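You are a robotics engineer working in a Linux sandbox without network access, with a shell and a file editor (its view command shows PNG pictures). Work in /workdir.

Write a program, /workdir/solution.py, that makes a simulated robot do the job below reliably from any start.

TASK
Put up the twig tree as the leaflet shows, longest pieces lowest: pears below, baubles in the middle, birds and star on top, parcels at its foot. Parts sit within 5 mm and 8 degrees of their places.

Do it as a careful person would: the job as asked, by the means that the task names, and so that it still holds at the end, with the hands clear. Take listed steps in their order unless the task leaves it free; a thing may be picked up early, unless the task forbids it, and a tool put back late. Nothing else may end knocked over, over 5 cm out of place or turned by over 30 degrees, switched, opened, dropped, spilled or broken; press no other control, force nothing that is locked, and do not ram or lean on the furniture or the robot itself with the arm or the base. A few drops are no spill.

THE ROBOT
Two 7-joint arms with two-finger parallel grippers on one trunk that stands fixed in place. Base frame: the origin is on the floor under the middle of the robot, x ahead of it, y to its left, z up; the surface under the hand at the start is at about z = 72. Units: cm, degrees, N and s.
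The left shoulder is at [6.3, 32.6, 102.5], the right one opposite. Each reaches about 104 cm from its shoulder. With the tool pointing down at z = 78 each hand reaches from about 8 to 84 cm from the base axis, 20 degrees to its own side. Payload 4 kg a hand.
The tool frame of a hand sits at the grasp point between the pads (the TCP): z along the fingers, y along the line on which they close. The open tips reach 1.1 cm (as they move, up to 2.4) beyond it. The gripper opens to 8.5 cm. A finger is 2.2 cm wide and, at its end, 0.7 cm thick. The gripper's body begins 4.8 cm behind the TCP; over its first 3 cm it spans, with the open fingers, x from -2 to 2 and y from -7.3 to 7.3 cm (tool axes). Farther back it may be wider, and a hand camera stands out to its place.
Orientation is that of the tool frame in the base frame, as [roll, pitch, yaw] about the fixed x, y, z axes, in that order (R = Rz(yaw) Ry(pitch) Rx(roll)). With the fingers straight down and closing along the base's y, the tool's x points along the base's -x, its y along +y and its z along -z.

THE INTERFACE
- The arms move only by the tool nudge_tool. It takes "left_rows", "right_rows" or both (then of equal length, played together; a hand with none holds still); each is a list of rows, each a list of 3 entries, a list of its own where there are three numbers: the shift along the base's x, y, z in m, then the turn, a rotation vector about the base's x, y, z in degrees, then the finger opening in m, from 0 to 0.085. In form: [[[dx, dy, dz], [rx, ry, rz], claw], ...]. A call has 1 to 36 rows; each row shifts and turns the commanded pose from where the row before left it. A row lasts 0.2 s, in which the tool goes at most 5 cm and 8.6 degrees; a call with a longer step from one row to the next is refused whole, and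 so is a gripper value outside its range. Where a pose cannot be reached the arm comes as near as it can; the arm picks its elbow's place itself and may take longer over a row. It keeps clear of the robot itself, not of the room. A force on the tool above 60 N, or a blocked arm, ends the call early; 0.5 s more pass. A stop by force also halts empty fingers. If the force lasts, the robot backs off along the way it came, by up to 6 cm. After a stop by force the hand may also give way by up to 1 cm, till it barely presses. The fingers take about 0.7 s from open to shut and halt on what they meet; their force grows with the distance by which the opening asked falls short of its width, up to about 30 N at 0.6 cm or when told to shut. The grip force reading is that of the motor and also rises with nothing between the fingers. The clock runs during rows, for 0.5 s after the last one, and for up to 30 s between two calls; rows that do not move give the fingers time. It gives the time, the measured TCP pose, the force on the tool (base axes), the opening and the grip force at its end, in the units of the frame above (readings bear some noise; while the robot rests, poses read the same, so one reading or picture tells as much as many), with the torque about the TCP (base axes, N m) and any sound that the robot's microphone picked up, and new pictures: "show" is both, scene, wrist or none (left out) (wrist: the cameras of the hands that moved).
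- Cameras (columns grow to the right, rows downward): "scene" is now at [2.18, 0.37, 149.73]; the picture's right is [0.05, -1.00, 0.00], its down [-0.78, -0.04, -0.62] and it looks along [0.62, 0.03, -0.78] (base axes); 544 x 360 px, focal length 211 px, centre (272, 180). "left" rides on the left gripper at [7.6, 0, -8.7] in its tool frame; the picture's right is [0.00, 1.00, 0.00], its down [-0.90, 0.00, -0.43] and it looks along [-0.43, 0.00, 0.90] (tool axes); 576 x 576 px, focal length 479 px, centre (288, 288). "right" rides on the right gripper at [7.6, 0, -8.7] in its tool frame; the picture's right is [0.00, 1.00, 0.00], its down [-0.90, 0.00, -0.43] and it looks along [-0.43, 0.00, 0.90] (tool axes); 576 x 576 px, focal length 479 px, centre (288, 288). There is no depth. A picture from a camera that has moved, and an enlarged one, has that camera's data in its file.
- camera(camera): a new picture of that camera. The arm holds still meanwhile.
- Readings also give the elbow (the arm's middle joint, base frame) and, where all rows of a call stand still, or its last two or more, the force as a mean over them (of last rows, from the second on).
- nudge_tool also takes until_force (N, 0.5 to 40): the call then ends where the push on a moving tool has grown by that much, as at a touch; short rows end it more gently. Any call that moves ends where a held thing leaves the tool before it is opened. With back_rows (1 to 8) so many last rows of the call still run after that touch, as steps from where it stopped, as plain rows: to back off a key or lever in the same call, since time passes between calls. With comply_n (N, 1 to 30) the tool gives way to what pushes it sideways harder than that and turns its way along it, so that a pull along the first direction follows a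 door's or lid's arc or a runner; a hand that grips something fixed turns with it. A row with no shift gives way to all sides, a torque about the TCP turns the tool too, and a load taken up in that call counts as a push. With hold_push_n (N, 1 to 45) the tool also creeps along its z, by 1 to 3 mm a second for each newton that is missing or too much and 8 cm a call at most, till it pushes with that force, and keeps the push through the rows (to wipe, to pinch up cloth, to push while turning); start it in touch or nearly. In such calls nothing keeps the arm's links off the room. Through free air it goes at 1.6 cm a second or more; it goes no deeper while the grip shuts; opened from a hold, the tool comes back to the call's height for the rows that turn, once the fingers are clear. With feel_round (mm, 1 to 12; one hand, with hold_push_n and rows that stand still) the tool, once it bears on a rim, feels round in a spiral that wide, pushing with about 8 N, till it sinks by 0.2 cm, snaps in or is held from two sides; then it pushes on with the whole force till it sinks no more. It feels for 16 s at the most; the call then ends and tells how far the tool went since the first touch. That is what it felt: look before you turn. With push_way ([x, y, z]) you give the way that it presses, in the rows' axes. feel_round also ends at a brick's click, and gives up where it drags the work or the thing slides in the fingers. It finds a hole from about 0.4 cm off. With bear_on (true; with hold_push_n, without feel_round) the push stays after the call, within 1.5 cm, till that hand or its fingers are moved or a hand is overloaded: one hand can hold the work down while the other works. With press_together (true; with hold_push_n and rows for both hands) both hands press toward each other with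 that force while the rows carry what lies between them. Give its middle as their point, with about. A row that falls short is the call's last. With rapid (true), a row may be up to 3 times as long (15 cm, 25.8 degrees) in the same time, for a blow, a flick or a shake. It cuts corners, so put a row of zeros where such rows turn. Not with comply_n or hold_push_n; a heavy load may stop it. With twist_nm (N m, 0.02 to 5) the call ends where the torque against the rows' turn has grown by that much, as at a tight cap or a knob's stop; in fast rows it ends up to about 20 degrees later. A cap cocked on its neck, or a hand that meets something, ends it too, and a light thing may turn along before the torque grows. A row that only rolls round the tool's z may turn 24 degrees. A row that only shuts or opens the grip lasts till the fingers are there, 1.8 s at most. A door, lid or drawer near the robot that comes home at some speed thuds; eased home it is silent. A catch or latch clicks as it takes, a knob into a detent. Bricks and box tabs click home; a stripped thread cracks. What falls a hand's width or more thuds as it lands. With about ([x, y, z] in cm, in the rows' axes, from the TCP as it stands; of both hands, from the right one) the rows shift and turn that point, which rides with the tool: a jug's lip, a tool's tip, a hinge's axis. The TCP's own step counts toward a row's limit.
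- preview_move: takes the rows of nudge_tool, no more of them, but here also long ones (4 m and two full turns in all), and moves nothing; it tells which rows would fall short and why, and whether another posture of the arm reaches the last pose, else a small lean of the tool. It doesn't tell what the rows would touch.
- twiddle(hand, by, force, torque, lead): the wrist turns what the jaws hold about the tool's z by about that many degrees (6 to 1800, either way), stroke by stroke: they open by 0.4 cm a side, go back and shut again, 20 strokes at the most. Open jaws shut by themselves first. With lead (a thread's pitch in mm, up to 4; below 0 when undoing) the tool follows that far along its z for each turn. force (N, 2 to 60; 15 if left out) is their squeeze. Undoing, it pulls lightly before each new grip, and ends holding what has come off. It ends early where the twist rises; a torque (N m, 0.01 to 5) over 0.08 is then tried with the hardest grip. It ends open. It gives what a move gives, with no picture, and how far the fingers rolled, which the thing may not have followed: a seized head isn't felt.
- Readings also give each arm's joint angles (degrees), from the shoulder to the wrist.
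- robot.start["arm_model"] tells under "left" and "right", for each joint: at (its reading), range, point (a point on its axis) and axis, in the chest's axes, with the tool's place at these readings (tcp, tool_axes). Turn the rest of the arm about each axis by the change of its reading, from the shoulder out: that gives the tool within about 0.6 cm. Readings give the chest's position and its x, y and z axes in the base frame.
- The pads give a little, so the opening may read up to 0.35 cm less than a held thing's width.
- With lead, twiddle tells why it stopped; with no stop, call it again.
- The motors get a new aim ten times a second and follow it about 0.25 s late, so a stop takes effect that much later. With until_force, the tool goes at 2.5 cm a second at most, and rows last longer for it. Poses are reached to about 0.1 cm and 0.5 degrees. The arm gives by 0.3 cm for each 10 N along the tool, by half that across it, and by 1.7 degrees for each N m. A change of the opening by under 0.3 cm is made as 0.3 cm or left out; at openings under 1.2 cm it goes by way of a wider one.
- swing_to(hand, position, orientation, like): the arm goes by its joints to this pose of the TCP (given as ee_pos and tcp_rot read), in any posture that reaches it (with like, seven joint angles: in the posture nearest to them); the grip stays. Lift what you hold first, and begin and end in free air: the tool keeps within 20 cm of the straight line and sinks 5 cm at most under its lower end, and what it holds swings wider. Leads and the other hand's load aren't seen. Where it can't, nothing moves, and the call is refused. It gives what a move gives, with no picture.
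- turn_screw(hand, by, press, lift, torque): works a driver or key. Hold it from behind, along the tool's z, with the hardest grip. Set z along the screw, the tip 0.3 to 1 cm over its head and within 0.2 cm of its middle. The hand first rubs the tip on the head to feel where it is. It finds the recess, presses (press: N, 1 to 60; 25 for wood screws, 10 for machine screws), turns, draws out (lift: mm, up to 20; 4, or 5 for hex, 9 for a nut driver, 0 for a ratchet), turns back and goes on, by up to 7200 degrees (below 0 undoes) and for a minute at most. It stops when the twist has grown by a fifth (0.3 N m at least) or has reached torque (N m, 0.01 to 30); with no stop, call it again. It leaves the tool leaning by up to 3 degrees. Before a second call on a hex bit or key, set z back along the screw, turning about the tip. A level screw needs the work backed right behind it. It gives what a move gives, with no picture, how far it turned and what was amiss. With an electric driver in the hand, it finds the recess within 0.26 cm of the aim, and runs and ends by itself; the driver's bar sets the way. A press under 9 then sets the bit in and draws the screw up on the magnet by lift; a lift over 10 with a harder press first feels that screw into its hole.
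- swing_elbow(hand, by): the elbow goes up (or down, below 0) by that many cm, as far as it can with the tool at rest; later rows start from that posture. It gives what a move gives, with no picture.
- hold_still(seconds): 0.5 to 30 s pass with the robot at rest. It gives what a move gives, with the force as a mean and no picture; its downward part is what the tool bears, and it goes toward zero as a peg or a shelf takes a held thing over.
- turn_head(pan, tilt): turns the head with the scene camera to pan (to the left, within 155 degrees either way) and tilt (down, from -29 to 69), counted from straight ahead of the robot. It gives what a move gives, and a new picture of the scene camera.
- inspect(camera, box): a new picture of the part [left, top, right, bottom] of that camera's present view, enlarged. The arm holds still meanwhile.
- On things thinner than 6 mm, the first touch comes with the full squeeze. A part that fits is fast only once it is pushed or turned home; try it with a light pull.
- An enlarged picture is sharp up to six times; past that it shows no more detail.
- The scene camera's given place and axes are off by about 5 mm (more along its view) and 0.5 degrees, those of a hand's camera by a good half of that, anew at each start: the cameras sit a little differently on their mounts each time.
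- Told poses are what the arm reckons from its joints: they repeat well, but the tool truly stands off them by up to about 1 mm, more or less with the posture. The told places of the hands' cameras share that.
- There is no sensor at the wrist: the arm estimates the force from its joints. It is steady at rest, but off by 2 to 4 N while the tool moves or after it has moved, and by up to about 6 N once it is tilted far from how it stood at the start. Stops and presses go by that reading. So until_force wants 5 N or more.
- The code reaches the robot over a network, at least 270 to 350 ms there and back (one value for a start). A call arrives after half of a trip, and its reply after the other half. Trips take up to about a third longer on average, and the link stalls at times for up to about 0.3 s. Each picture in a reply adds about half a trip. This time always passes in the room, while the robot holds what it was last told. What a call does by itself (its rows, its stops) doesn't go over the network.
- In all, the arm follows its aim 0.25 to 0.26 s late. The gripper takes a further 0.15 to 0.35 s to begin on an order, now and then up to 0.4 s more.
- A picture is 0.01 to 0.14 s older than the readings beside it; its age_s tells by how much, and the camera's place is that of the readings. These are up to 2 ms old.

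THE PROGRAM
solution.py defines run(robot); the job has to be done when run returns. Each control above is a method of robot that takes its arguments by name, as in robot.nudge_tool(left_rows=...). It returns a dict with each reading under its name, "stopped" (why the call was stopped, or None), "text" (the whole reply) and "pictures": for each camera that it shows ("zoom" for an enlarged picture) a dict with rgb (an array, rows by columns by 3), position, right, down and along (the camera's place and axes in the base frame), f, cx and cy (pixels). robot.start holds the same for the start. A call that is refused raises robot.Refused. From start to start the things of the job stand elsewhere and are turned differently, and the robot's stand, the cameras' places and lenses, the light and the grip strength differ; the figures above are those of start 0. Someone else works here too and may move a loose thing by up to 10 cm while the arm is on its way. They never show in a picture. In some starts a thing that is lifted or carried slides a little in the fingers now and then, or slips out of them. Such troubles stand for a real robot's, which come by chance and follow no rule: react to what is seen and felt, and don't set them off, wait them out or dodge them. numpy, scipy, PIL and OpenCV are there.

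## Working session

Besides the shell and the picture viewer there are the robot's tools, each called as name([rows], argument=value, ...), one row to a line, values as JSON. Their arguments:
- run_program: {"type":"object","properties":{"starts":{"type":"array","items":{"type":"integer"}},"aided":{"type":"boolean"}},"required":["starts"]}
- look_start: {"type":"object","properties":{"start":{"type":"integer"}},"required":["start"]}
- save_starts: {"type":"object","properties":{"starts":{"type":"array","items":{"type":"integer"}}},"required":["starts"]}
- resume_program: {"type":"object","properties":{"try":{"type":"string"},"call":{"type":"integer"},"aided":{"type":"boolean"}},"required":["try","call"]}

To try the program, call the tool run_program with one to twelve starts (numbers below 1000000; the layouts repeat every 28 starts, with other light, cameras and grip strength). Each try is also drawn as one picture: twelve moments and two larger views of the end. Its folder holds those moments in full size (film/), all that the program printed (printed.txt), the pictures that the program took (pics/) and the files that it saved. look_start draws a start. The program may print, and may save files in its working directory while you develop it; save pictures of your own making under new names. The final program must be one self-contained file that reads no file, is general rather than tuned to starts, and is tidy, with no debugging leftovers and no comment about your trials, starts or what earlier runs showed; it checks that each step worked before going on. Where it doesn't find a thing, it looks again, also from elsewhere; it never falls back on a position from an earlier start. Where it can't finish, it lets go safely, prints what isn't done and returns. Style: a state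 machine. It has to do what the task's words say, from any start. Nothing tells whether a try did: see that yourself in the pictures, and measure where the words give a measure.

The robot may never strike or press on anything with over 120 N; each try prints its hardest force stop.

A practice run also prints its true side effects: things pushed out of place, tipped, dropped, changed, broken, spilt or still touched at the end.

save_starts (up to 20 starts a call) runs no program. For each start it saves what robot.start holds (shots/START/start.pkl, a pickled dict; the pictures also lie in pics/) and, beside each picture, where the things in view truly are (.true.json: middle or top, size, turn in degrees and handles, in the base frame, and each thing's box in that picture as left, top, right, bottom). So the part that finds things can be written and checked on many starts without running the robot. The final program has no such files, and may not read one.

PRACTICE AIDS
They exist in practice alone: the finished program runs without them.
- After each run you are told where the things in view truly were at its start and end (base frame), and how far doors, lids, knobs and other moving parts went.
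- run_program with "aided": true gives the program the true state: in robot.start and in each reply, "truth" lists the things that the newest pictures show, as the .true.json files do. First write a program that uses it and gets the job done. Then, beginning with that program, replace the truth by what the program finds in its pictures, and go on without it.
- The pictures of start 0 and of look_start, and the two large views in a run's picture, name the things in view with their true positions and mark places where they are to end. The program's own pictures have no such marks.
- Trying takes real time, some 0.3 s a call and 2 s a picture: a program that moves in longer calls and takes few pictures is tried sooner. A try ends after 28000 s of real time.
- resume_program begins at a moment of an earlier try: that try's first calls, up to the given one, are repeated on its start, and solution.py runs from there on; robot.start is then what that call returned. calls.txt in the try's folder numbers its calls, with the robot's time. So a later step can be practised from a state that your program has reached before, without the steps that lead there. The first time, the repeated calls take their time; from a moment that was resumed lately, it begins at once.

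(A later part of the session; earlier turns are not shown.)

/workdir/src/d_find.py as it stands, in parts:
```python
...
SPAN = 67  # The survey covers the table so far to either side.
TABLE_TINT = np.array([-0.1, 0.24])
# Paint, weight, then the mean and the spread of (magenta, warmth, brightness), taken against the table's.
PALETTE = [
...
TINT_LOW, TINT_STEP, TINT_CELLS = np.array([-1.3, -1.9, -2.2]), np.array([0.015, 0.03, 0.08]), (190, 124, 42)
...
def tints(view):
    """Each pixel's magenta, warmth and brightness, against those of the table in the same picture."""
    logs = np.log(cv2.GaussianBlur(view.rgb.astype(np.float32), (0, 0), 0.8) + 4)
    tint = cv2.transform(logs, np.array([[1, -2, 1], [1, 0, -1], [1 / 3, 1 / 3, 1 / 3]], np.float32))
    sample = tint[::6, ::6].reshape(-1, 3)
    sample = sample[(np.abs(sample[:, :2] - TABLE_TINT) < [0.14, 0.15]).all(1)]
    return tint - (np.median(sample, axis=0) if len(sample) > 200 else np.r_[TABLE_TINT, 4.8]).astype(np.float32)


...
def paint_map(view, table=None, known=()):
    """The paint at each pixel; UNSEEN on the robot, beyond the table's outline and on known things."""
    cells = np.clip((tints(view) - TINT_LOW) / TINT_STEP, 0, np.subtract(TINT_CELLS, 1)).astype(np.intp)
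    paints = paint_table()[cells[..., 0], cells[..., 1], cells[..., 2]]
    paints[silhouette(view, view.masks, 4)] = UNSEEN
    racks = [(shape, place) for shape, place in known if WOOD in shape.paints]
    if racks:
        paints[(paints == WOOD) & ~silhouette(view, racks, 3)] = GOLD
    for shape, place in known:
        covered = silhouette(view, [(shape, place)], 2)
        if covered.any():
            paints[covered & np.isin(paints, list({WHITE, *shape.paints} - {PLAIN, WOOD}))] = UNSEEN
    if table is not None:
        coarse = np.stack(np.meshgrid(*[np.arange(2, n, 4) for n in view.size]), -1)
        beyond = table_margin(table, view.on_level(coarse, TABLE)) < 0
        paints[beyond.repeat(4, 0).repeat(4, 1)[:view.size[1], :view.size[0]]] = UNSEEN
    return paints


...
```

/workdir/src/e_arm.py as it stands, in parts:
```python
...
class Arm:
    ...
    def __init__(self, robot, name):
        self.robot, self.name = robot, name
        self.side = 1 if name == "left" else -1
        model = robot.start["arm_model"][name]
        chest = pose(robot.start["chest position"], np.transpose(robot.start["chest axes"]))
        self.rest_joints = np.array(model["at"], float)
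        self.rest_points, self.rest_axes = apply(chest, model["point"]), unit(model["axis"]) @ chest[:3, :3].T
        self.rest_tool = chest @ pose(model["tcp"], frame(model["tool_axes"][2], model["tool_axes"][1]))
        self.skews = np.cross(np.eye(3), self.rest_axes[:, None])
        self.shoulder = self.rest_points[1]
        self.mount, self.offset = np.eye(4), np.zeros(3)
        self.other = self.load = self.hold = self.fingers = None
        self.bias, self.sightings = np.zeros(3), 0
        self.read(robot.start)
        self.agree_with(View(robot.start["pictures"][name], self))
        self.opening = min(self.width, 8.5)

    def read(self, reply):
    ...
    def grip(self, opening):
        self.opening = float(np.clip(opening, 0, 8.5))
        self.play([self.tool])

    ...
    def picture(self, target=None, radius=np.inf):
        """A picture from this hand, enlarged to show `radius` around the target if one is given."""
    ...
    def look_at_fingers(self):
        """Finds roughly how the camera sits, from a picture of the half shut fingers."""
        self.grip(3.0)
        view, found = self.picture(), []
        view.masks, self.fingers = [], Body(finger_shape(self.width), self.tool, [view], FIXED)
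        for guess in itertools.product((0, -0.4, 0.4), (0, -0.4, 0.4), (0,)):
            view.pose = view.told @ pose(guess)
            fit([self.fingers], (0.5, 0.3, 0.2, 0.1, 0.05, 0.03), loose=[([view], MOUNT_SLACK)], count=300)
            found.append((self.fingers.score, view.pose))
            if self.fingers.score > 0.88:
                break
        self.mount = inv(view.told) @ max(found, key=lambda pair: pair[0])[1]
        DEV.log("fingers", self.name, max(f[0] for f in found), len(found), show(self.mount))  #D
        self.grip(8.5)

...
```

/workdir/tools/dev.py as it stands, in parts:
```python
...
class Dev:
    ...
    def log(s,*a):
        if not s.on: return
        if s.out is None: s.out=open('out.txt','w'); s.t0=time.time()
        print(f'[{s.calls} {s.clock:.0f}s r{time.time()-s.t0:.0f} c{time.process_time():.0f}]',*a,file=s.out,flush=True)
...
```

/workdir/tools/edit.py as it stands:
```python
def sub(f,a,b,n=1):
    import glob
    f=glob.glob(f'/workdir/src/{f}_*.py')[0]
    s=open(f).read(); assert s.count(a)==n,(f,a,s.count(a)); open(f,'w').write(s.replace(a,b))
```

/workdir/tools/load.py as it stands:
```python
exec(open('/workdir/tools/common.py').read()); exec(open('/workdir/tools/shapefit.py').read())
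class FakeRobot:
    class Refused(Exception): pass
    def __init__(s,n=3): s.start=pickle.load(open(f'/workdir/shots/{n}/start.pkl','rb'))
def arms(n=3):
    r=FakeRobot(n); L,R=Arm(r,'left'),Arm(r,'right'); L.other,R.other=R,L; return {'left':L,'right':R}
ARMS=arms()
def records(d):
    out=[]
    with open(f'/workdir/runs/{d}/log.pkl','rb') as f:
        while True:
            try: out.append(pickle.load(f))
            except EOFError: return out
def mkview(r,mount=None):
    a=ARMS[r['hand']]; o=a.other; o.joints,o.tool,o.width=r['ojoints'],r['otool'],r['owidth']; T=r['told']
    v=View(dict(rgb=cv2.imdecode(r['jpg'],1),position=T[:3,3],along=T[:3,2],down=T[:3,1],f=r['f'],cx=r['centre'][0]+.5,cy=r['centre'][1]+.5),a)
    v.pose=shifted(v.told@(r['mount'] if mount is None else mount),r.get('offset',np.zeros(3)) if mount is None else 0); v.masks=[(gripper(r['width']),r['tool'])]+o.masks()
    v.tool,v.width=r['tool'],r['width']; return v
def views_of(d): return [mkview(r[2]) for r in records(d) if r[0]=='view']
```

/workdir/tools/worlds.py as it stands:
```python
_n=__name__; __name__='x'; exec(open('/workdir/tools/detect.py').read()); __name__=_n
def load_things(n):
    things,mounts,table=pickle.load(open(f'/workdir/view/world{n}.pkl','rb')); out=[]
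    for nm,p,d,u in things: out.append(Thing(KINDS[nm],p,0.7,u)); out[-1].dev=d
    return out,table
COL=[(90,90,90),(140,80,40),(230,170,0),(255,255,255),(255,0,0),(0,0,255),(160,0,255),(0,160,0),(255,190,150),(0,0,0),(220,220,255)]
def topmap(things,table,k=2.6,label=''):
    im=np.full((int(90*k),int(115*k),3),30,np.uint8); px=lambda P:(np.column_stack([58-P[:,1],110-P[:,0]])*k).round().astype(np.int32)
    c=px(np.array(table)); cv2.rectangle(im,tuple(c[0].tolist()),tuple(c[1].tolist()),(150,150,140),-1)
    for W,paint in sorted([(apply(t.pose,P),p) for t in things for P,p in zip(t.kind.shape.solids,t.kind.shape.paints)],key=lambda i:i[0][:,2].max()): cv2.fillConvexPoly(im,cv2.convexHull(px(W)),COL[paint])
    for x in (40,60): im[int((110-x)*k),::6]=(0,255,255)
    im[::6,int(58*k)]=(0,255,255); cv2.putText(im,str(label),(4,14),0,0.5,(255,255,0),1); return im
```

```bash
cd /workdir && python3 - <<'E'
exec(open('tools/edit.py').read())
sub('d','''TABLE_TINT = np.array([-0.1, 0.24])
''','')
sub('d','''    """Each pixel's magenta, warmth and brightness, against those of the table in the same picture."""
    logs = np.log(cv2.GaussianBlur(view.rgb.astype(np.float32), (0, 0), 0.8) + 4)
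    tint = cv2.transform(logs, np.array([[1, -2, 1], [1, 0, -1], [1 / 3, 1 / 3, 1 / 3]], np.float32))
    sample = tint[::6, ::6].reshape(-1, 3)
    sample = sample[(np.abs(sample[:, :2] - TABLE_TINT) < [0.14, 0.15]).all(1)]
    return tint - (np.median(sample, axis=0) if len(sample) > 200 else np.r_[TABLE_TINT, 4.8]).astype(np.float32)
''','''    """Each pixel's magenta, warmth and brightness."""
    logs = np.log(cv2.GaussianBlur(view.rgb.astype(np.float32), (0, 0), 0.8) + 4)
    return cv2.transform(logs, np.array([[1, -2, 1], [1, 0, -1], [1 / 3, 1 / 3, 1 / 3]], np.float32))


def tints_against_table(view):
    """The tints less those of the table in the same picture, which are near what its camera saw of it before."""
    tint, before = tints(view), view.hand.table_tint
    sample = tint[::6, ::6].reshape(-1, 3)
    sample = sample[(np.abs(sample - before) < [0.1, 0.13, 1.0]).all(1)]
    return tint - (np.median(sample, axis=0) if len(sample) > 200 else before)
''')
sub('d','(tints(view) - TINT_LOW) / TINT_STEP, 0, np.subtract(TINT_CELLS, 1)).astype(np.intp)','(tints_against_table(view) - TINT_LOW) / TINT_STEP, 0, np.subtract(TINT_CELLS, 1)).astype(np.intp)')
sub('e','self.other = self.load = self.hold = self.fingers = None','self.other = self.load = self.hold = self.fingers = self.table_tint = None')
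sub('e','''        """Finds roughly how the camera sits, from a picture of the half shut fingers."""
        self.grip(3.0)
        view, found = self.picture(), []
''','''        """Finds roughly how the camera sits, and its colour cast, from the half shut fingers over the table."""
        self.grip(3.0)
        view, found = self.picture(), []
        self.table_tint = np.median(tints(view)[:view.size[1] // 2].reshape(-1, 3), axis=0)
''')
E
cat src/f_route.py; cat runs/023_start75/calls.txt | sed -n 547,550p; ls runs/023_start75 runs/023_start75/pics | head -20; python3 - <<'E'
exec(open('/workdir/tools/load.py').read())
for r in records('023_start75'):
    if r[0]=='view' and 540<r[2]['call']<560: print(r[1],r[2]['call'],r[2]['hand'],r[2]['tool'][:3,3])
E
```

```text
# ---------------------------------------------------------------------------
# Keeping clear of things, and finding ways through the air.
# ---------------------------------------------------------------------------

AMPLE = 3.0
ROBOT_FRONT = 17.0


class Clutter:
    """What stands around, as clouds of (points, pad): each point keeps things off by its pad.
    Unless it is `free`, the table and the robot's trunk count as well."""

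    def __init__(self, clouds, free=False):
        self.free = free
        self.points = np.vstack([points for points, _ in clouds]).astype(np.float32)
        self.pads = np.concatenate([np.full(len(points), pad, np.float32) for points, pad in clouds])
        self.squares = (self.points ** 2).sum(1)

    def room(self, shape, place, table=True):
        """How far a shape at this pose stays from everything, up to AMPLE."""
        centre = apply(place, shape.centre).astype(np.float32)
        near = self.squares - 2 * self.points @ centre + centre @ centre < (shape.radius + AMPLE + self.pads) ** 2
        local, pads = apply(inv(place), self.points[near]), self.pads[near]
        near = (np.abs(local - shape.centre) - shape.half).max(1, initial=0) < AMPLE + pads
        room = (shape.heights(local[near]) - pads[near]).min(initial=AMPLE)
        if self.free:
            return float(room)
        low = apply(place, shape.firm_points).min(0)
        return float(min(room, low[0] - ROBOT_FRONT, low[2] - TABLE if table else AMPLE))

    def arm_room(self, spine):
        high = self.points[:, 2] + self.pads > spine[:, 2].min() - 6 - AMPLE
        spans = cdist(spine, self.points[high]) - self.pads[high]
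        return float(min(spans.min(initial=99), spine[:, 2].min() - TABLE) - 6)

    def hand_room(self, arm, tool):
        """The room around a hand at this pose, with what it carries."""
        room = self.room(gripper(max(arm.width, arm.opening)), tool)
        return min(room, self.room(arm.load.kind.shape, tool @ inv(arm.hold.tool))) if arm.load else room


class Router:
    """Finds a way for an arm to a goal. A route is a list of legs, each a posture to set out from and a path."""

    def __init__(self, arm, goal, clutter):
        self.arm, self.start, self.goal, self.clutter = arm, arm.tool, goal, clutter
        self.ends = [(end, max(clutter.hand_room(arm, end), -1)) for end in (arm.tool, goal)]
        self.arm_need = min(1.0, clutter.arm_room(arm.spine(arm.tool, arm.joints)) - 0.3)
        self._lines = {}

    def line(self, a, b):
        """The straight path between two poses, rolling so that the last joint keeps off its stop; None if blocked."""
        def clear(tool):
            need = min(room - 0.2 * abs(room) + (gap(tool, end)[0] / 14) ** 3 for end, room in self.ends)
            return self.clutter.hand_room(arm, tool) > min(need, 1.5) - 0.03

        arm, key = self.arm, a.tobytes() + b.tobytes()
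        if key not in self._lines:
            rolls = arm.postures([a, b])[:, 6]
            if a is self.start:
                rolls[0] = arm.joints[6]
            laps = round((arm.side * (rolls[1] - rolls[0]) - swing_and_roll(a, b)[1]) / 360)
            path = glide(a, b, laps=laps)
            within_reach = joint_room(arm.postures(path) * [1, 1, 1, 1, 1, 1, 0]).min() > -12
            self._lines[key] = path if within_reach and all(map(clear, glide(a, b, 2.0, 6, laps))) else None
        return self._lines[key]

    def detours(self):
        """Lists of poses to pass through, the plain ones first."""
        def raised(end, z, back):
            inward = unit((centre - end[:3, 3]) * [1, 1, 0])
            return shifted(end, back * inward + max(z - end[2, 3], 0) * EZ)

        start, goal, rng = self.start, self.goal, np.random.default_rng(0)
        centre, top = np.array([40, 30 * self.arm.side, 100]), max(start[2, 3], goal[2, 3])
        yield []
        for z, back in ((top, 0), (top + 5, 0), (top + 10, 0), (top + 5, 10), (top + 16, 5), (top + 10, 20), (106, 12)):
            first, last = raised(start, z, back), raised(goal, z, back)
            yield from ([first], [last], [first, last])
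        moves = [far * way for way in [EZ, *directions(40)[:24]] for far in (7, 16)]
        firsts = [way for way in [backed(start, 8)] + [shifted(start, by) for by in moves] if self.line(start, way)]
        lasts = [way for way in [backed(goal, 8)] + [shifted(goal, by) for by in moves] if self.line(way, goal)]
        for k in range(240 if firsts and lasts else 0):
            first, last = firsts[rng.integers(len(firsts))], lasts[rng.integers(len(lasts))]
            middle = centre + rng.uniform(-1, 1, 3) * [14, 30, 12]
            between = [[], [pose(middle, start[:3, :3]), pose(middle, goal[:3, :3])],
                       [raised(end, *rng.uniform((95, 0), (114, 15))) for end in (first, last)],
                       [pose(middle, DOWN @ turn(EZ * rng.uniform(-180, 180)))]]
            yield [first, *between[k % 4], last]

    def leg(self, joints, tool, path):
        """A posture at this pose from which the arm follows the path well, and the posture at its end; or None."""
        arm, ways = self.arm, []
        swivel = arm.swivel(joints)
        for wanted in (None, SWIVEL, 80, 35):
            start = joints
            if wanted and abs(wanted - swivel) > 10:
                guess = joints + wrap(arm.postures(tool, wanted) - arm.postures(tool, swivel))
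                start = (arm.follow(guess, [tool] * 2) or [None])[-1]
            elif wanted:
                continue
            postures = start is not None and arm.follow(start, path)
            passed = [(tool, start), *zip(path[::-2], postures[::-2])] if postures else []
            if passed and all(self.clutter.arm_room(arm.spine(*stance)) > self.arm_need for stance in passed):
                ways.append((max(abs(arm.swivel(q) - SWIVEL) for q in postures[::-3]), start, postures[-1]))
                if ways[-1][0] < 28:
                    break
        stray, start, end = min(ways, key=lambda way: way[0], default=(np.inf, None, None))
        return (None if start is joints else start, end) if stray < max(46, abs(swivel - SWIVEL) + 3) else None

    def legs(self, joints, tool, path):
        """The legs along a path, and the posture at its end; or None. A long path may be taken in halves."""
        leg = self.leg(joints, tool, path)
        if leg:
            return [(leg[0], path)], leg[1]
        half = len(path) // 2
        first = half > 6 and self.legs(joints, tool, path[:half])
        second = first and self.legs(first[1], path[half - 1], path[half:])
        return (first[0] + second[0], second[1]) if second else None

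    def route(self, then=(), tries=None):
        """A route from whose end the arm can go on through the poses `then`; or None. Its last leg has no path."""
        onward = [tool for a, b in zip([self.goal, *then], then) for tool in glide(a, b)] or [self.goal]
        for between in itertools.islice(self.detours(), tries):
            between = [corner for corner in between if min(max(gap(corner, end)) for end, _ in self.ends) > 0.01]
            corners = [self.start, *between, self.goal]
            if not all(self.line(a, b) for a, b in zip(corners, corners[1:])):
                continue
            joints, route = self.arm.joints, []
            for a, b in zip(corners, corners[1:]):
                found = self.legs(joints, a, self.line(a, b))
                if not found:
                    break
                route, joints = route + found[0], found[1]
            last = found and self.leg(joints, self.goal, onward)
            if last:
                return route + [(last[0], [])]
        return None
547 1197.6 s nudge_tool
548 1201.2 s nudge_tool
549 1202.2 s nudge_tool
550 1204.8 s nudge_tool
runs/023_start75:
calls.txt
film
film.png
log.pkl
out.txt
pics
printed.txt
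solution.py

runs/023_start75/pics:
000_left.json
000_left.png
000_right.json
000_right.png
000_scene.json
000_scene.png
005_left.json
005_left.png
009_right.json
208 541 left [ 59.476   9.29  106.055]
209 543 right [ 61.611 -30.592  81.411]
210 552 right [ 52.945 -21.     88.951]
211 554 right [ 59.252 -20.951  90.524]
212 556 right [ 63.107 -31.183  89.822]
213 559 right [ 57.414 -36.23   86.835]
```

```bash
cd /workdir && cat tools/fake.py | head -120; grep -n "LIFT\b.*=\|STANDOFF.*=" src/*.py | head
```

```text
"""Kinematic dry run of the whole job with perfect sight."""
_m=__name__; __name__='x'; exec(open('/workdir/tools/worlds.py').read()); __name__=_m
def show(T): return np.r_[T[:3,3],turn_vector(T[:3,:3])]
class Log:
    def __init__(s): s.lines=[]
    def log(s,*a): s.lines.append(' '.join(map(str,a)))
    def view(s,v): pass
class V: n=0
def exact(arm,q,T):
    for _ in range(6):
        tool,points,axes=arm.chain(q); J=np.hstack([np.cross(axes,tool[:3,3]-points),axes]).T
        e=np.r_[T[:3,3]-tool[:3,3],cv2.Rodrigues(T[:3,:3]@tool[:3,:3].T)[0][:,0]]; q=q+np.degrees(J.T@np.linalg.solve(J@J.T+1e-6*np.eye(6),e))
    return q
CNT=collections.Counter()
def play(arm,path,start=None,**o):
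    CNT['calls']+=1; CNT['rows']+=len(path)
    for T in path:
        arm.joints=exact(arm,arm.joints,T); arm.tool=T
        if joint_room(arm.joints)<-3: DEV.log('!! LIMIT',arm.name,arm.joints.round(0)); CNT['limit']+=1; arm.joints=exact(arm,arm.postures(T),T)
    arm.width=arm.opening or (arm.hold.width if arm.load else getattr(arm,'expect',0))
def swing(arm,T): CNT['swing']+=1; arm.tool=T; arm.joints=exact(arm,arm.postures(T),T)
def set_elbow(arm,q): CNT['elbow']+=1; arm.joints=q
def picture(arm,*a): CNT['pics']+=1; v=V(); v.pose=arm.tool@CAMERA; return v
Arm.play,Arm.swing,Arm.set_elbow,Arm.picture=play,swing,set_elbow,picture
_close=Worker.close_on
def close_on(s,arm,thing,hold): arm.expect=hold.width; _close(arm,thing,hold)
Worker.close_on=close_on
Worker.confirm=lambda s,*a:True
Worker.measure=lambda s,arm,*a:True
Worker.inspect_tree=lambda s:CNT.update(insp=10*len(s.views_around(np.r_[s.scene.base.pose[:2,3],86],33,(35,45,25,55)))+len(s.views_around(np.r_[s.scene.base.pose[:2,3],86],28,(60,50,70))))
def locate(bodies,*a):
    for b in bodies: b.hits={0:np.ones(99)}
Worker.sits_right=lambda s,part,step,v:(setattr(part,'pose',step.place),True)[1]
Worker.take_stock=lambda s,*a,**k:None
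_watch=Worker.watch
def watch(s,arm,step,e):
    r=_watch(s,arm,step,e); CNT['blind']+=not r
    if not r: DEV.log('!! BLIND',step.kind.name)
    return r
Worker.watch=watch
Worker.examine=lambda s,part:CNT.update({f'ex{len(s.views_around(part.centre,25,(30,40,50,62,76),3.2))}_':1})
def tumble(things,n):
    rng=np.random.default_rng(n)
    for t in things:
        k=t.kind
        if k not in SMALL: continue
        for _ in range(50):
            R=pose(rot=Rotation.random(random_state=rng.integers(9999)).as_matrix()) if k.name=='bauble' else k.rests[rng.choice(2,p=[.8,.2] if k in PARCELS else [.5,.5])]
            P=yawed(rng.uniform(0,360))@R; P=shifted(P,t.centre+rng.normal(0,1,3)-apply(P,k.shape.centre)); P=shifted(P,(TABLE-apply(P,k.shape.points)[:,2].min())*EZ)
            if all(o.kind.shape.heights(apply(inv(o.pose)@P,k.shape.points)).min()>0.1 for o in things if o is not t): t.pose,t.upright=P,False; break
def dry(n):
    global DEV; DEV=Log(); CNT.clear(); job=Job(FakeRobot()); t0=time.time()
    job.worker.survey_views=lambda r:[]
    for a in job.arms: a.look_at_fingers=lambda:None; a.fingers=1
    def cal(v):
        for a in job.arms: a.swing(a.home)
        b=[t for t in load_things(n)[0] if t.kind is BASE][0]
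        CNT['cal']=min(len(job.worker.base_views(a,b)) for a in job.arms)
        th,job.scene.table=load_things(n)
        if os.environ.get('TUMBLE'): tumble(th,n)
        job.scene.add(th); job.surveys=2
        for k in job.worker.missing([LEAFLET]): job.scene.add([Thing(k,pose((80,0,72)))])
        for k in job.worker.missing(PARTS): job.scene.add([Thing(k,pose((40,40,73.8)))])
        return []
    job.worker.calibrate=cal; b0=[t for t in load_things(n)[0] if t.kind is BASE][0].pose[:2,3]
    import io,contextlib; o=io.StringIO(); global MOST_TROUBLES; MOST_TROUBLES=6
    with contextlib.redirect_stdout(o): job.run()
    open(f'/tmp/dry{n}.txt','w').write('\n'.join(DEV.lines))
    c=lambda w:sum(l.startswith('== '+w) for l in DEV.lines)
    print(n,f'{time.time()-t0:.0f}s',b0.round(0),job.scene.base.pose[:2,3].round(0),'put',c('PUT'),'ho',c('HAND'),*[f'{k}{v}' for k,v in CNT.items() if v and k not in('calls','pics')],o.getvalue().strip()[:50],*sorted({l[3:60] for l in DEV.lines if l.startswith('!!') and 'LIMIT' not in l}),sep=' ',flush=True)
if __name__=='__main__':
    for n in map(int,sys.argv[1:]): dry(n)
src/h_plan.py:5:STANDOFF, LIFT, BASE_RADIUS = 7.0, 4.5, 8.2
src/i_work.py:323:        self.travel(taker, backed(planned, STANDOFF), make_way=False)
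```

```bash
cd /workdir && cat src/h_plan.py
```

```text
# ---------------------------------------------------------------------------
# Choosing holds, meeting places, viewpoints and free spots. Costs are in no unit; inf means "not possible".
# ---------------------------------------------------------------------------

STANDOFF, LIFT, BASE_RADIUS = 7.0, 4.5, 8.2


def ranked(costs, surcharge, limit=6000):
    """Yields (cost, index), the cheapest first. The slow surcharge is worked out only where it may matter."""
    waiting = []
    for k in np.argsort(costs)[:min(limit, np.isfinite(costs).sum())]:
        while waiting and waiting[0][0] <= costs[k]:
            yield heapq.heappop(waiting)
        total = costs[k] + surcharge(k)
        if np.isfinite(total):
            heapq.heappush(waiting, (total, k))
    yield from sorted(waiting)


def shortfall(room, least, plenty, weight):
    """The cost of having less than plenty of room."""
    return np.where(room < least, np.inf, weight * np.maximum(plenty - room, 0) / (plenty - least))


def poise(arm, tools):
    """The cost of the arm's posture at these poses and a little way back from them."""
    ease = np.minimum(arm.ease(tools), arm.ease(backed(tools, STANDOFF)))
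    tilt = np.degrees(np.arccos(np.clip(-tools[..., 2, 2], -1, 1)))
    across = arm.side * backed(tools, WRIST_TO_TCP / 2)[..., 1, 3]
    return shortfall(ease, 1, 18, 2.0) + (tilt / 50) ** 2 + shortfall(across, -42, -12, 1.5)


def arm_crowding(arm, tools, clutter):
    return shortfall(min(clutter.arm_room(arm.spine(tool)) for tool in tools), 1.5, 4, 1.0)


class Berths:
    """How an arm can have its hand on a thing in a given place, by each of some holds."""

    def __init__(self, arm, kind, place, holds, clutter, dislike):
        self.arm, self.kind, self.place, self.holds, self.clutter, self._best = arm, kind, place, holds, clutter, {}
        self.tools = place @ kind.twins @ np.array([hold.tool for hold in holds])[:, None]
        self.costs = np.zeros(self.tools.shape[:2])
        sizes = np.array([(hold.width, hold.gape) for hold in holds])
        spots = (place @ kind.twins @ np.array([(*hold.spot, 1) for hold in holds])[:, None, :, None])[..., :3, 0]
        for size in np.unique(sizes, axis=0):
            group = (sizes == size).all(1)
            self.tools[group] = lifted_clear(self.tools[group], *size, TABLE + 0.15)
            self.costs[group] = shortfall(cover(self.tools[group], spots[group], size[0]), 0.12, 0.6, 2.0)
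        possible = np.isfinite(self.costs)
        self.costs[possible] += poise(arm, self.tools[possible]) + dislike(arm, self.tools[possible])
        self.bounds = self.costs.min(1)

    def crowding(self, tool, hold):
        cost, hand = 0.0, gripper(hold.gape)
        for passed, weight in ((tool, 0.8), (backed(tool, 1), 1.0), (backed(tool, 3), 0.5),
                               (shifted(tool, LIFT / 2 * EZ), 0.5), (shifted(tool, LIFT * EZ), 0.5),
                               (backed(tool, STANDOFF), 0.5)):
            cost += shortfall(self.clutter.room(hand, passed, table=False), 0.12, 0.8, weight)
            if np.isinf(cost):
                return cost
        return cost + arm_crowding(self.arm, [tool, backed(tool, STANDOFF)], self.clutter)

    def best(self, k):
        """The least cost for a hold, and the hold as it then is in the place's frame."""
        if k not in self._best:
            options = ranked(self.costs[k], lambda twin: self.crowding(self.tools[k, twin], self.holds[k]))
            cost, twin = next(options, (np.inf, 0))
            hold = self.holds[k].seen_from(self.kind.twins[twin])
            self._best[k] = cost, hold._replace(tool=inv(self.place) @ self.tools[k, twin])
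        return self._best[k]


def good_holds(*berths):
    """Yields (cost, index) of the holds that serve at all of these berths, the best first."""
    def surcharge(k):
        extra = 0.0
        for berth in berths:
            extra += berth.best(k)[0] - berth.bounds[k] if np.isfinite(extra) else 0
        return extra

    return ranked(sum(berth.bounds for berth in berths) + [hold.cost for hold in berths[0].holds], surcharge)


class Pick(NamedTuple):
    cost: float
    arm: Arm = None
    thing: Thing = None
    hold: Hold = None


class Exchange(NamedTuple):
    """A hand-over: the holds of the giver and of the taker, and the thing's pose as they meet."""

    cost: float
    given: Hold = None
    taken: Hold = None
    place: np.ndarray = None


NO_PICK = Pick(np.inf)


def cheapest(options):
    return min(options, key=lambda option: option.cost, default=NO_PICK)


def off_line(points, a, b):
    """How far these points lie from the stretch between a and b, seen from above."""
    points, a, b = points[..., :2], a[:2], b[:2]
    along = np.clip((points - a) @ (b - a) / max((b - a) @ (b - a), 1e-9), 0, 1)
    return np.linalg.norm(points - a - along[..., None] * (b - a), axis=-1)


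class Planner:
    """Weighs the ways to do things in a scene. It dislikes the hand poses that have led to trouble."""

    def __init__(self, scene, arms):
        self.scene, self.arms, self.failed = scene, arms, []

    def dislike(self, arm, tools):
        cost = np.zeros(tools.shape[:-2])
        for failed_arm, tool in self.failed:
            if failed_arm is arm:
                near = np.linalg.norm(tools[..., :3, 3] - tool[:3, 3], axis=-1) < 8
                cost += 1.5 * near * ((tools[..., :3, :3] * tool[:3, :3]).sum((-1, -2)) > 2.8)
        return cost

    def berths(self, arm, kind, place, holds, clutter):
        return Berths(arm, kind, place, holds, clutter, self.dislike)

    def picks(self, arm, thing, holds, clutter, *further):
        """Yields the ways to pick a thing up by holds that also serve at the further berths."""
        start = self.berths(arm, thing.kind, thing.pose, holds, clutter)
        for cost, k in good_holds(start, *further):
            yield Pick(cost, arm, thing, start.best(k)[1])

    def best_pick(self, thing, holds, clutter):
        return cheapest(next(self.picks(arm, thing, holds, clutter), NO_PICK) for arm in self.arms if holds)

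    def any_pick(self, thing, more=(), without=()):
        """The best way to pick a thing up, were `more` clouds there and the things `without` gone."""
        return self.best_pick(thing, self.scene.holds_for(thing), self.scene.clutter([thing, *without], more))

    def hemming(self, part):
        """The loose things near a part, the nearest first, that have to go before it can be picked up."""
        apart = {thing: cdist(thing.cloud[0], part.cloud[0]).min() for thing in self.scene.loose if thing is not part}
        near = sorted((thing for thing in apart if apart[thing] < 9), key=apart.get)
        groups = (near[:k + 1] for k in range(len(near)))
        return next((group for group in groups if np.isfinite(self.any_pick(part, without=group).cost)), [])

    def makeshift_pick(self, thing):
        """For a thing in a tight spot: the best of many holds that differ a little from the usual ones from above."""
        ups = [(hold, thing.pose[2, :3] @ hold.tool[:3, :3]) for hold in self.scene.holds_for(thing)]
        usual = [hold for hold, up in ups if up[2] < -0.4 and abs(up[1]) < 0.5]
        rng = np.random.default_rng(len(self.failed))
        holds = [hold.varied(rng) for hold in itertools.islice(itertools.cycle(usual), 15000)]
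        return self.best_pick(thing, holds, self.scene.clutter())

    def pick_for(self, thing, step, more=()):
        """The best way to pick a thing up for a step: to seat it with the same hand, or else to hand it over."""
        kind, clutter = thing.kind, self.scene.clutter([thing], more)
        seats = {arm: self.berths(arm, kind, step.place, kind.firm_holds, clutter) for arm in self.arms}
        options = [next(self.picks(arm, thing, kind.firm_holds, clutter, seats[arm]), NO_PICK) for arm in self.arms]
        for arm in self.arms:
            if cheapest(options).cost > 5:
                picks = itertools.islice(self.picks(arm, thing, self.scene.holds_for(thing), clutter), 60)
                found = self.exchange(arm, kind, [pick.hold._replace(cost=pick.cost) for pick in picks],
                                      seats[arm.other], clutter)
                options.append(Pick(found.cost + 1, arm, thing, found.given))
        return cheapest(options)

    def berth(self, arm, place):
        """The cost of bringing what the arm holds to a place, and its hold as it then is in that place's frame."""
        return self.berths(arm, arm.load.kind, place, [arm.hold], self.scene.clutter()).best(0)

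    def handing(self, arm, step):
        """The best way to hand what the arm holds to the other, for a step."""
        clutter = self.scene.clutter()
        seat = self.berths(arm.other, step.kind, step.place, step.kind.firm_holds, clutter)
        return self.exchange(arm, step.kind, [arm.hold._replace(cost=0)], seat, clutter)

    def exchange(self, giver, kind, givens, seat, clutter):
        """The best hand-over from one of the given holds to one that serves at the seat."""
        @functools.cache
        def giving_hand(k):
            skins = [gripper(givens[k].width + more).skin(0.6) for more in (0, 0.6)]
            return Clutter([(apply(givens[k].tool, skin), 0.0) for skin in skins], free=True)

        def closeness(index):
            k, taken = pairs[index]
            passed = [(taken.width, 0)] + [(taken.gape, by) for by in (0, 2, 4)]
            rooms = (giving_hand(k).room(gripper(width), backed(taken.tool, by)) for width, by in passed)
            return shortfall(min(rooms), 0.17, 0.8, 1.5)

        takens = [seat.holds[k].seen_from(twin)._replace(cost=cost)
                  for cost, k in itertools.islice(good_holds(seat), 80 if givens else 0) for twin in kind.twins]
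        pairs = [(k, taken) for k, given in enumerate(givens) for taken in takens
                 if given.tool[:3, 2] @ taken.tool[:3, 2] < 0.45]
        costs = np.array([givens[k].cost + taken.cost for k, taken in pairs])
        options = [Exchange(np.inf)]
        for cost, index in itertools.islice(ranked(costs, closeness, 500), 10):
            given, taken = givens[pairs[index][0]], pairs[index][1]
            extra, place = self.meeting(giver, given, taken, clutter)
            options.append(Exchange(cost + extra / 2, given, taken, place))
            if extra < 3:
                break
        return cheapest(options)

    def meeting(self, giver, given, taken, clutter):
        """The cost and the pose of the best place for a thing between two hands with these holds."""
        def crowding(k):
            spines = [arm.spine(tools[k]) for arm, tools, _ in hands]
            cost = shortfall(cdist(*spines).min(), 16, 22, 1.0)
            for arm, tools, hold in hands:
                passed = [tools[k], backed(tools[k], STANDOFF)]
                cost += arm_crowding(arm, passed, clutter)
                cost += shortfall(min(clutter.room(gripper(hold.gape), tool) for tool in passed), 2.9, 3, 0)
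            return cost

        spots = np.random.default_rng(0).uniform((36, -25, 86), (58, 25, 104), (6000, 3))
        giving = np.tile(np.eye(4), (len(spots), 1, 1))
        giving[:, :3, :3], giving[:, :3, 3] = all_turns(len(spots)), spots
        giving = giving[giving[:, 1, 2] * giver.side < 0]
        hands = [(giver, giving, given), (giver.other, giving @ inv(given.tool) @ taken.tool, taken)]
        costs = sum(poise(arm, tools) + self.dislike(arm, tools) for arm, tools, _ in hands)
        costs += 0.04 * (giving[:, 2, 3] - 86) + shortfall(hands[1][1][:, 1, 2] * giver.side, 0, 0.3, 0.5)
        cost, k = next(ranked(costs, crowding, 200), (np.inf, 0))
        return cost, giving[k] @ inv(given.tool)

    def viewpoints(self, arm, points, eyes, costs):
        """Yields the tool's poses that show these points, above the fingers, from one of the eyes; the best first."""
        def surcharge(k):
            cost = shortfall(clutter.room(gripper(arm.width), tools[k]), 2.0, 3.0, 1.0)
            cost += arm_crowding(arm, [tools[k]], clutter)
            if np.isinf(cost):
                return cost
            return cost + shortfall(1 - hidden_from(cameras[k, :3, 3], points, solids).mean(), 0.3, 1.0, 4.0)

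        clutter = self.scene.clutter(more=arm.other.clouds())
        aimed_at = [thing for thing in self.scene.things if np.linalg.norm(thing.centre - points.mean(0)) < 0.1]
        solids = self.scene.solids(aimed_at) + arm.other.masks()
        rolls = np.array([yawed(roll) @ pose(rot=turn(EX * -8)) for roll in range(0, 360, 30)])
        cameras = np.array([pose(eye, frame(points.mean(0) - eye, EZ + 0.01 * EX)) for eye in eyes])
        cameras = (cameras[:, None] @ rolls).reshape(-1, 4, 4)
        tools = cameras @ inv(CAMERA)
        costs = np.repeat(costs, len(rolls)) + shortfall(arm.ease(tools), 6, 25, 1.5) + self.dislike(arm, tools)
        costs += 0.01 * np.linalg.norm(tools[:, :3, 3] - arm.tool[:3, 3], axis=1)
        costs += 0.15 * (3 - (tools[:, :3, :3] * arm.tool[:3, :3]).sum((1, 2)))
        return (tools[k] for _, k in ranked(costs, surcharge, 500))

    def in_the_way(self, site):
        """The things that the base would run into on its way to a site."""
        start = self.scene.base.pose[:3, 3]
        found = []
        for thing in self.scene.things:
            points = thing.cloud[0]
            passed, now = off_line(points, start, site), off_line(points, start, start)
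            if thing not in self.scene.tree and ((passed < BASE_RADIUS + 1) & (passed < now - 0.1)).any():
                found.append(thing)
        return found

    def site(self, stuck):
        """Where to build: within easy reach of both arms, and with little to clear away. `stuck` parts must stay."""
        def clearing(k):
            things = self.in_the_way(sites[k])
            if any(thing.kind.flat or thing in stuck for thing in things):
                return np.inf
            near = [thing for thing in self.scene.things if thing not in things + self.scene.tree
                    and off_line(thing.cloud[0], sites[k], sites[k]).min() < BASE_RADIUS + 3]
            return len(things) + 0.4 * len(near)

        moves = np.array([(x, y, 0) for x in range(-26, 1, 2) for y in range(-16, 17, 2)], float)
        sites = self.scene.base.pose[:3, 3] + moves
        reach = np.max([np.linalg.norm(sites[:, :2] - arm.shoulder[:2], axis=1) for arm in self.arms], axis=0)
        costs = 0.45 * np.maximum(reach - 62, 0) + moves.any(1) + 0.03 * np.linalg.norm(moves, axis=1)
        costs[moves.any(1) & (sites[:, 0] < 44)] = np.inf
        return sites[next(ranked(costs, clearing))[1]]

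    def haul(self, site):
        """The best hold to draw the base to a site by. Far out, the arm bears its weight only with the hand slanted."""
        base, clutter = self.scene.base, self.scene.clutter(self.scene.tree)
        options = []
        for arm in self.arms:
            wrists = [apply(base.pose @ hold.tool, (0, 0, -WRIST_TO_TCP)) for hold in BASE.holds]
            strains = np.maximum(np.linalg.norm(wrists - arm.shoulder, axis=1) - 52, 0) / 6
            holds = [hold._replace(cost=hold.cost + strain) for hold, strain in zip(BASE.holds, strains)]
            way = [self.berths(arm, BASE, shifted(base.pose, share * (site - base.pose[:3, 3])), holds, clutter)
                   for share in (0.33, 0.67, 1.0)]
            options.append(next(self.picks(arm, base, holds, clutter, *way), NO_PICK))
        return cheapest(options)

    def free_spots(self, arm, site):
        """Yields free spots on the table for what the arm holds, well apart; the handiest first."""
        scene, radius = self.scene, arm.load.kind.shape.radius
        spots = np.array([(x, y, TABLE) for x in range(34, 69, 2) for y in range(-50, 51, 2)], float)
        others = np.vstack([thing.cloud[0][::3, :2] for thing in scene.things])
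        free = np.minimum(cdist(spots[:, :2], others).min(1), table_margin(scene.table, spots) - 4) - radius
        aside = off_line(spots, scene.base.pose[:3, 3], site) - BASE_RADIUS - radius
        costs = shortfall(free, 1.5, 5, 2.0) + shortfall(aside, 3, 10, 1.5)
        costs += shortfall(spots[:, 1] * arm.side, -30, 10, 1.3)
        costs += 0.08 * np.abs(spots[:, 0] - 46) + 0.01 * np.linalg.norm(spots - arm.load.centre, axis=1)
        while np.isfinite(costs.min()):
            spot = spots[costs.argmin()]
            yield spot
            costs[np.linalg.norm(spots - spot, axis=1) < 12] = np.inf

    def resting_place(self, arm, site):
        """The hold and the place on the table for what the arm holds, from where it will be easy to use:
        standing if it can, else lying steadily, else with the hand straight down."""
        def laid(rest, spot):
            place = shifted(rest, -apply(rest, kind.shape.centre))
            return shifted(place, spot + (0.03 - apply(place, kind.shape.points)[:, 2].min()) * EZ)

        def later_cost(place):
            return min((self.pick_for(Thing(kind, place), step, to_come).cost for step in steps), default=0)

        kind = arm.load.kind
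        steps = [step for step in self.scene.steps if step.kind is kind and not step.part]
        to_come = self.scene.clouds_to_come(steps[0].stage - 1) if steps else []
        standing, lying = [np.eye(4)] * (kind in SMALL), kind.rests + [arm.load.pose] * (not arm.load.upright)
        for rests in (standing, lying, [pose(rot=DOWN) @ inv(arm.hold.tool)]):
            best = (np.inf, None, None)
            for spot in itertools.islice(self.free_spots(arm, site), 4):
                places = [laid(yawed(yaw) @ rest, spot) for rest in rests for yaw in range(0, 360, 30)]
                options = sorted((self.berth(arm, place) + (place,) for place in places), key=lambda option: option[0])
                for cost, hold, place in options[:14]:
                    if np.isfinite(cost) and best[0] > 4:
                        total = cost / 3 + min(later_cost(place), 50)
                        best = (total, hold, place) if total < best[0] else best
                if best[0] < 9:
                    break
            if best[1]:
                return best[1:]
        raise Trouble(f"there is no free place for the {kind.name}")
```

```bash
cd /workdir && cat tools/build.py; cat tools/inject.py | head -40; sed -i 's/^def mkview(r,mount=None):/TINT={}\ndef mkview(r,mount=None):/' tools/load.py; grep -n "TINT" tools/load.py
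```

```text
"""python3 tools/build.py [final] [extra files...] -> solution.py"""
import sys,glob,re
args=sys.argv[1:]; final='final' in args; args=[a for a in args if a!='final']
text=''.join(open(f).read().rstrip('\n')+'\n\n\n' for f in sorted(glob.glob('/workdir/src/[a-z]_*.py')))
if final: text=''.join(l for l in text.splitlines(True) if not l.rstrip().endswith('#D'))
else: text+=open('/workdir/tools/dev.py').read()+'\n'+''.join(open(a).read()+'\n' for a in args)
text=text.rstrip('\n')+'\n'
compile(text,'solution.py','exec'); open('/workdir/solution.py','w').write(text); print(len(text.splitlines()),'lines')
_carry=Job.carry; _choose=Job.choose; DROPS=collections.Counter(); RNG=np.random.default_rng(5); N=[0]
def carry(s):
    arm=s.holder; w=s.worker; t=arm.load
    if s.step and t.kind in SMALL and DROPS[t.kind]<(1 if t.kind in PARCELS else 3) and t.upright:
        DROPS[t.kind]+=1
        spots=list(itertools.islice(s.planner.free_spots(arm,s.scene.base.pose[:3,3]),5)); spot=min(spots,key=lambda p:abs(p[1])+2*abs(p[0]-55))
        h=RNG.uniform(4.5,6.5); a=RNG.uniform(0,360)
        for k in range(6):
            tool=pose(spot+h*EZ,turn(bearing(a+60*k)*50)@arm.tool[:3,:3])
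            if s.scene.clutter().hand_room(arm,tool)>1 and arm.ease(tool)>8: break
        else: tool=pose(spot+(h+3)*EZ,arm.tool[:3,:3])
        w.travel(arm,tool); arm.grip(5); arm.slide(backed(arm.tool,4)); DEV.log('TESTDROP',t.kind.name,spot)
        raise Trouble('test drop')
    return _carry(s)
def choose(s):
    N[0]+=1
    if N[0] in (9,14) and not s.holder:
        arm=s.arms[N[0]%2]; s.worker.park(arm); T=pose((42,40*arm.side,98),DOWN); q=arm.postures(T)
        if N[0]==9: q[4]=wrap(q[4]+180); q[5]*=-1; q[6]=wrap(q[6]+180)
        else: q=arm.postures(T,-10); q[0]=wrap(q[0]+180); q[1]*=-1; q[2]=wrap(q[2]+180)
        arm.call('swing_to',hand=arm.name,position=T[:3,3].tolist(),orientation=Rotation.from_matrix(T[:3,:3]).as_euler('xyz',degrees=True).tolist(),like=q.tolist())
        DEV.log('TESTODD',arm.name,arm.joints,arm.usual)
    return _choose(s)
Job.carry=carry; Job.choose=choose; MOST_TROUBLES=60
14:TINT={}
```

```bash
cd /workdir; ls; ls src tools exp runs | head -200; wc -l src/*.py
```

```text
exp
pics
runs
shots
solution.py
src
src_018
start0
tools
view
exp:
c1.py
cal_015_start1.pkl
cal_015_start10.pkl
cal_015_start14.pkl
cal_015_start24.pkl
cal_016_start16.pkl
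cal_016_start19.pkl
cal_016_start24.pkl
cal_016_start6.pkl
d0.py
d1.py
d2.py
d3.py
d4.py
d5.py
d6.py
e1.py
e2.py
e3.py
e4.py
e5.py
e6.py
h.py
hard.py
i1.py
lib0.py
m.py
m1.py
noway.py
rests.py
settle.py
t1.py
t10.py
t11.py
t12.py
t13.py
t2.py
t3.py
t4.py
t5.py
t6.py
t7.py
t8.py
t9.py
t9cache.py
v1.py
v2.py
v3.py
v4.py
v5.py
w1.py
w2.py
w3.py
w4.py
w5.py

runs:
003_start1
004_start0
005_start0
006_start0
006_start12
006_start2
006_start24
007_start0
008_start0
009_start0
009_start3
010_start0
010_start1
010_start2
010_start3
010_start4
010_start5
010_start6
010_start7
010_start8
010_start9
011_start10
011_start11
011_start12
011_start13
011_start14
011_start15
011_start16
011_start17
011_start18
012_start19
012_start20
012_start21
012_start22
012_start23
012_start24
012_start25
012_start26
012_start27
013_start1
013_start21
013_start24
013_start3
014_start1
015_start1
015_start10
015_start14
015_start24
016_start16
016_start19
016_start24
016_start6
017_start11
017_start12
017_start19
017_start24
018_start41
018_start43
018_start45
018_start46
019_start12
019_start3
020_start8
020_start9
021_start48
021_start50
021_start51
021_start53
021_start54
021_start55
022_start56
022_start57
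022_start58
022_start59
022_start60
022_start61
022_start62
022_start63
022_start66
022_start67
022_start68
022_start70
023_start64
023_start65
023_start69
023_start71
023_start72
023_start73
023_start74
023_start75
023_start77
023_start80
023_start90
023_start98

src:
a_geom.py
b_kit.py
c_fit.py
d_find.py
e_arm.py
f_route.py
g_scene.py
h_plan.py
i_work.py
j_job.py

tools:
all.sh
build.py
common.py
detect.py
dev.py
dls.py
drop.py
edit.py
endviews.py
fake.py
fitbase.py
fitbase2.py
fitbr.py
fitbr2.py
fitfing.py
fitrest.py
fitstar.py
gripgrid.py
inject.py
lg.sh
lint.py
load.py
mont.py
plantest.py
shapefit.py
showlog.py
stats.py
surveys.py
train.py
tri1.py
worlds.py
   238 src/a_geom.py
   372 src/b_kit.py
   310 src/c_fit.py
   303 src/d_find.py
   268 src/e_arm.py
   138 src/f_route.py
   101 src/g_scene.py
   335 src/h_plan.py
   464 src/i_work.py
   253 src/j_job.py
  2782 total
```

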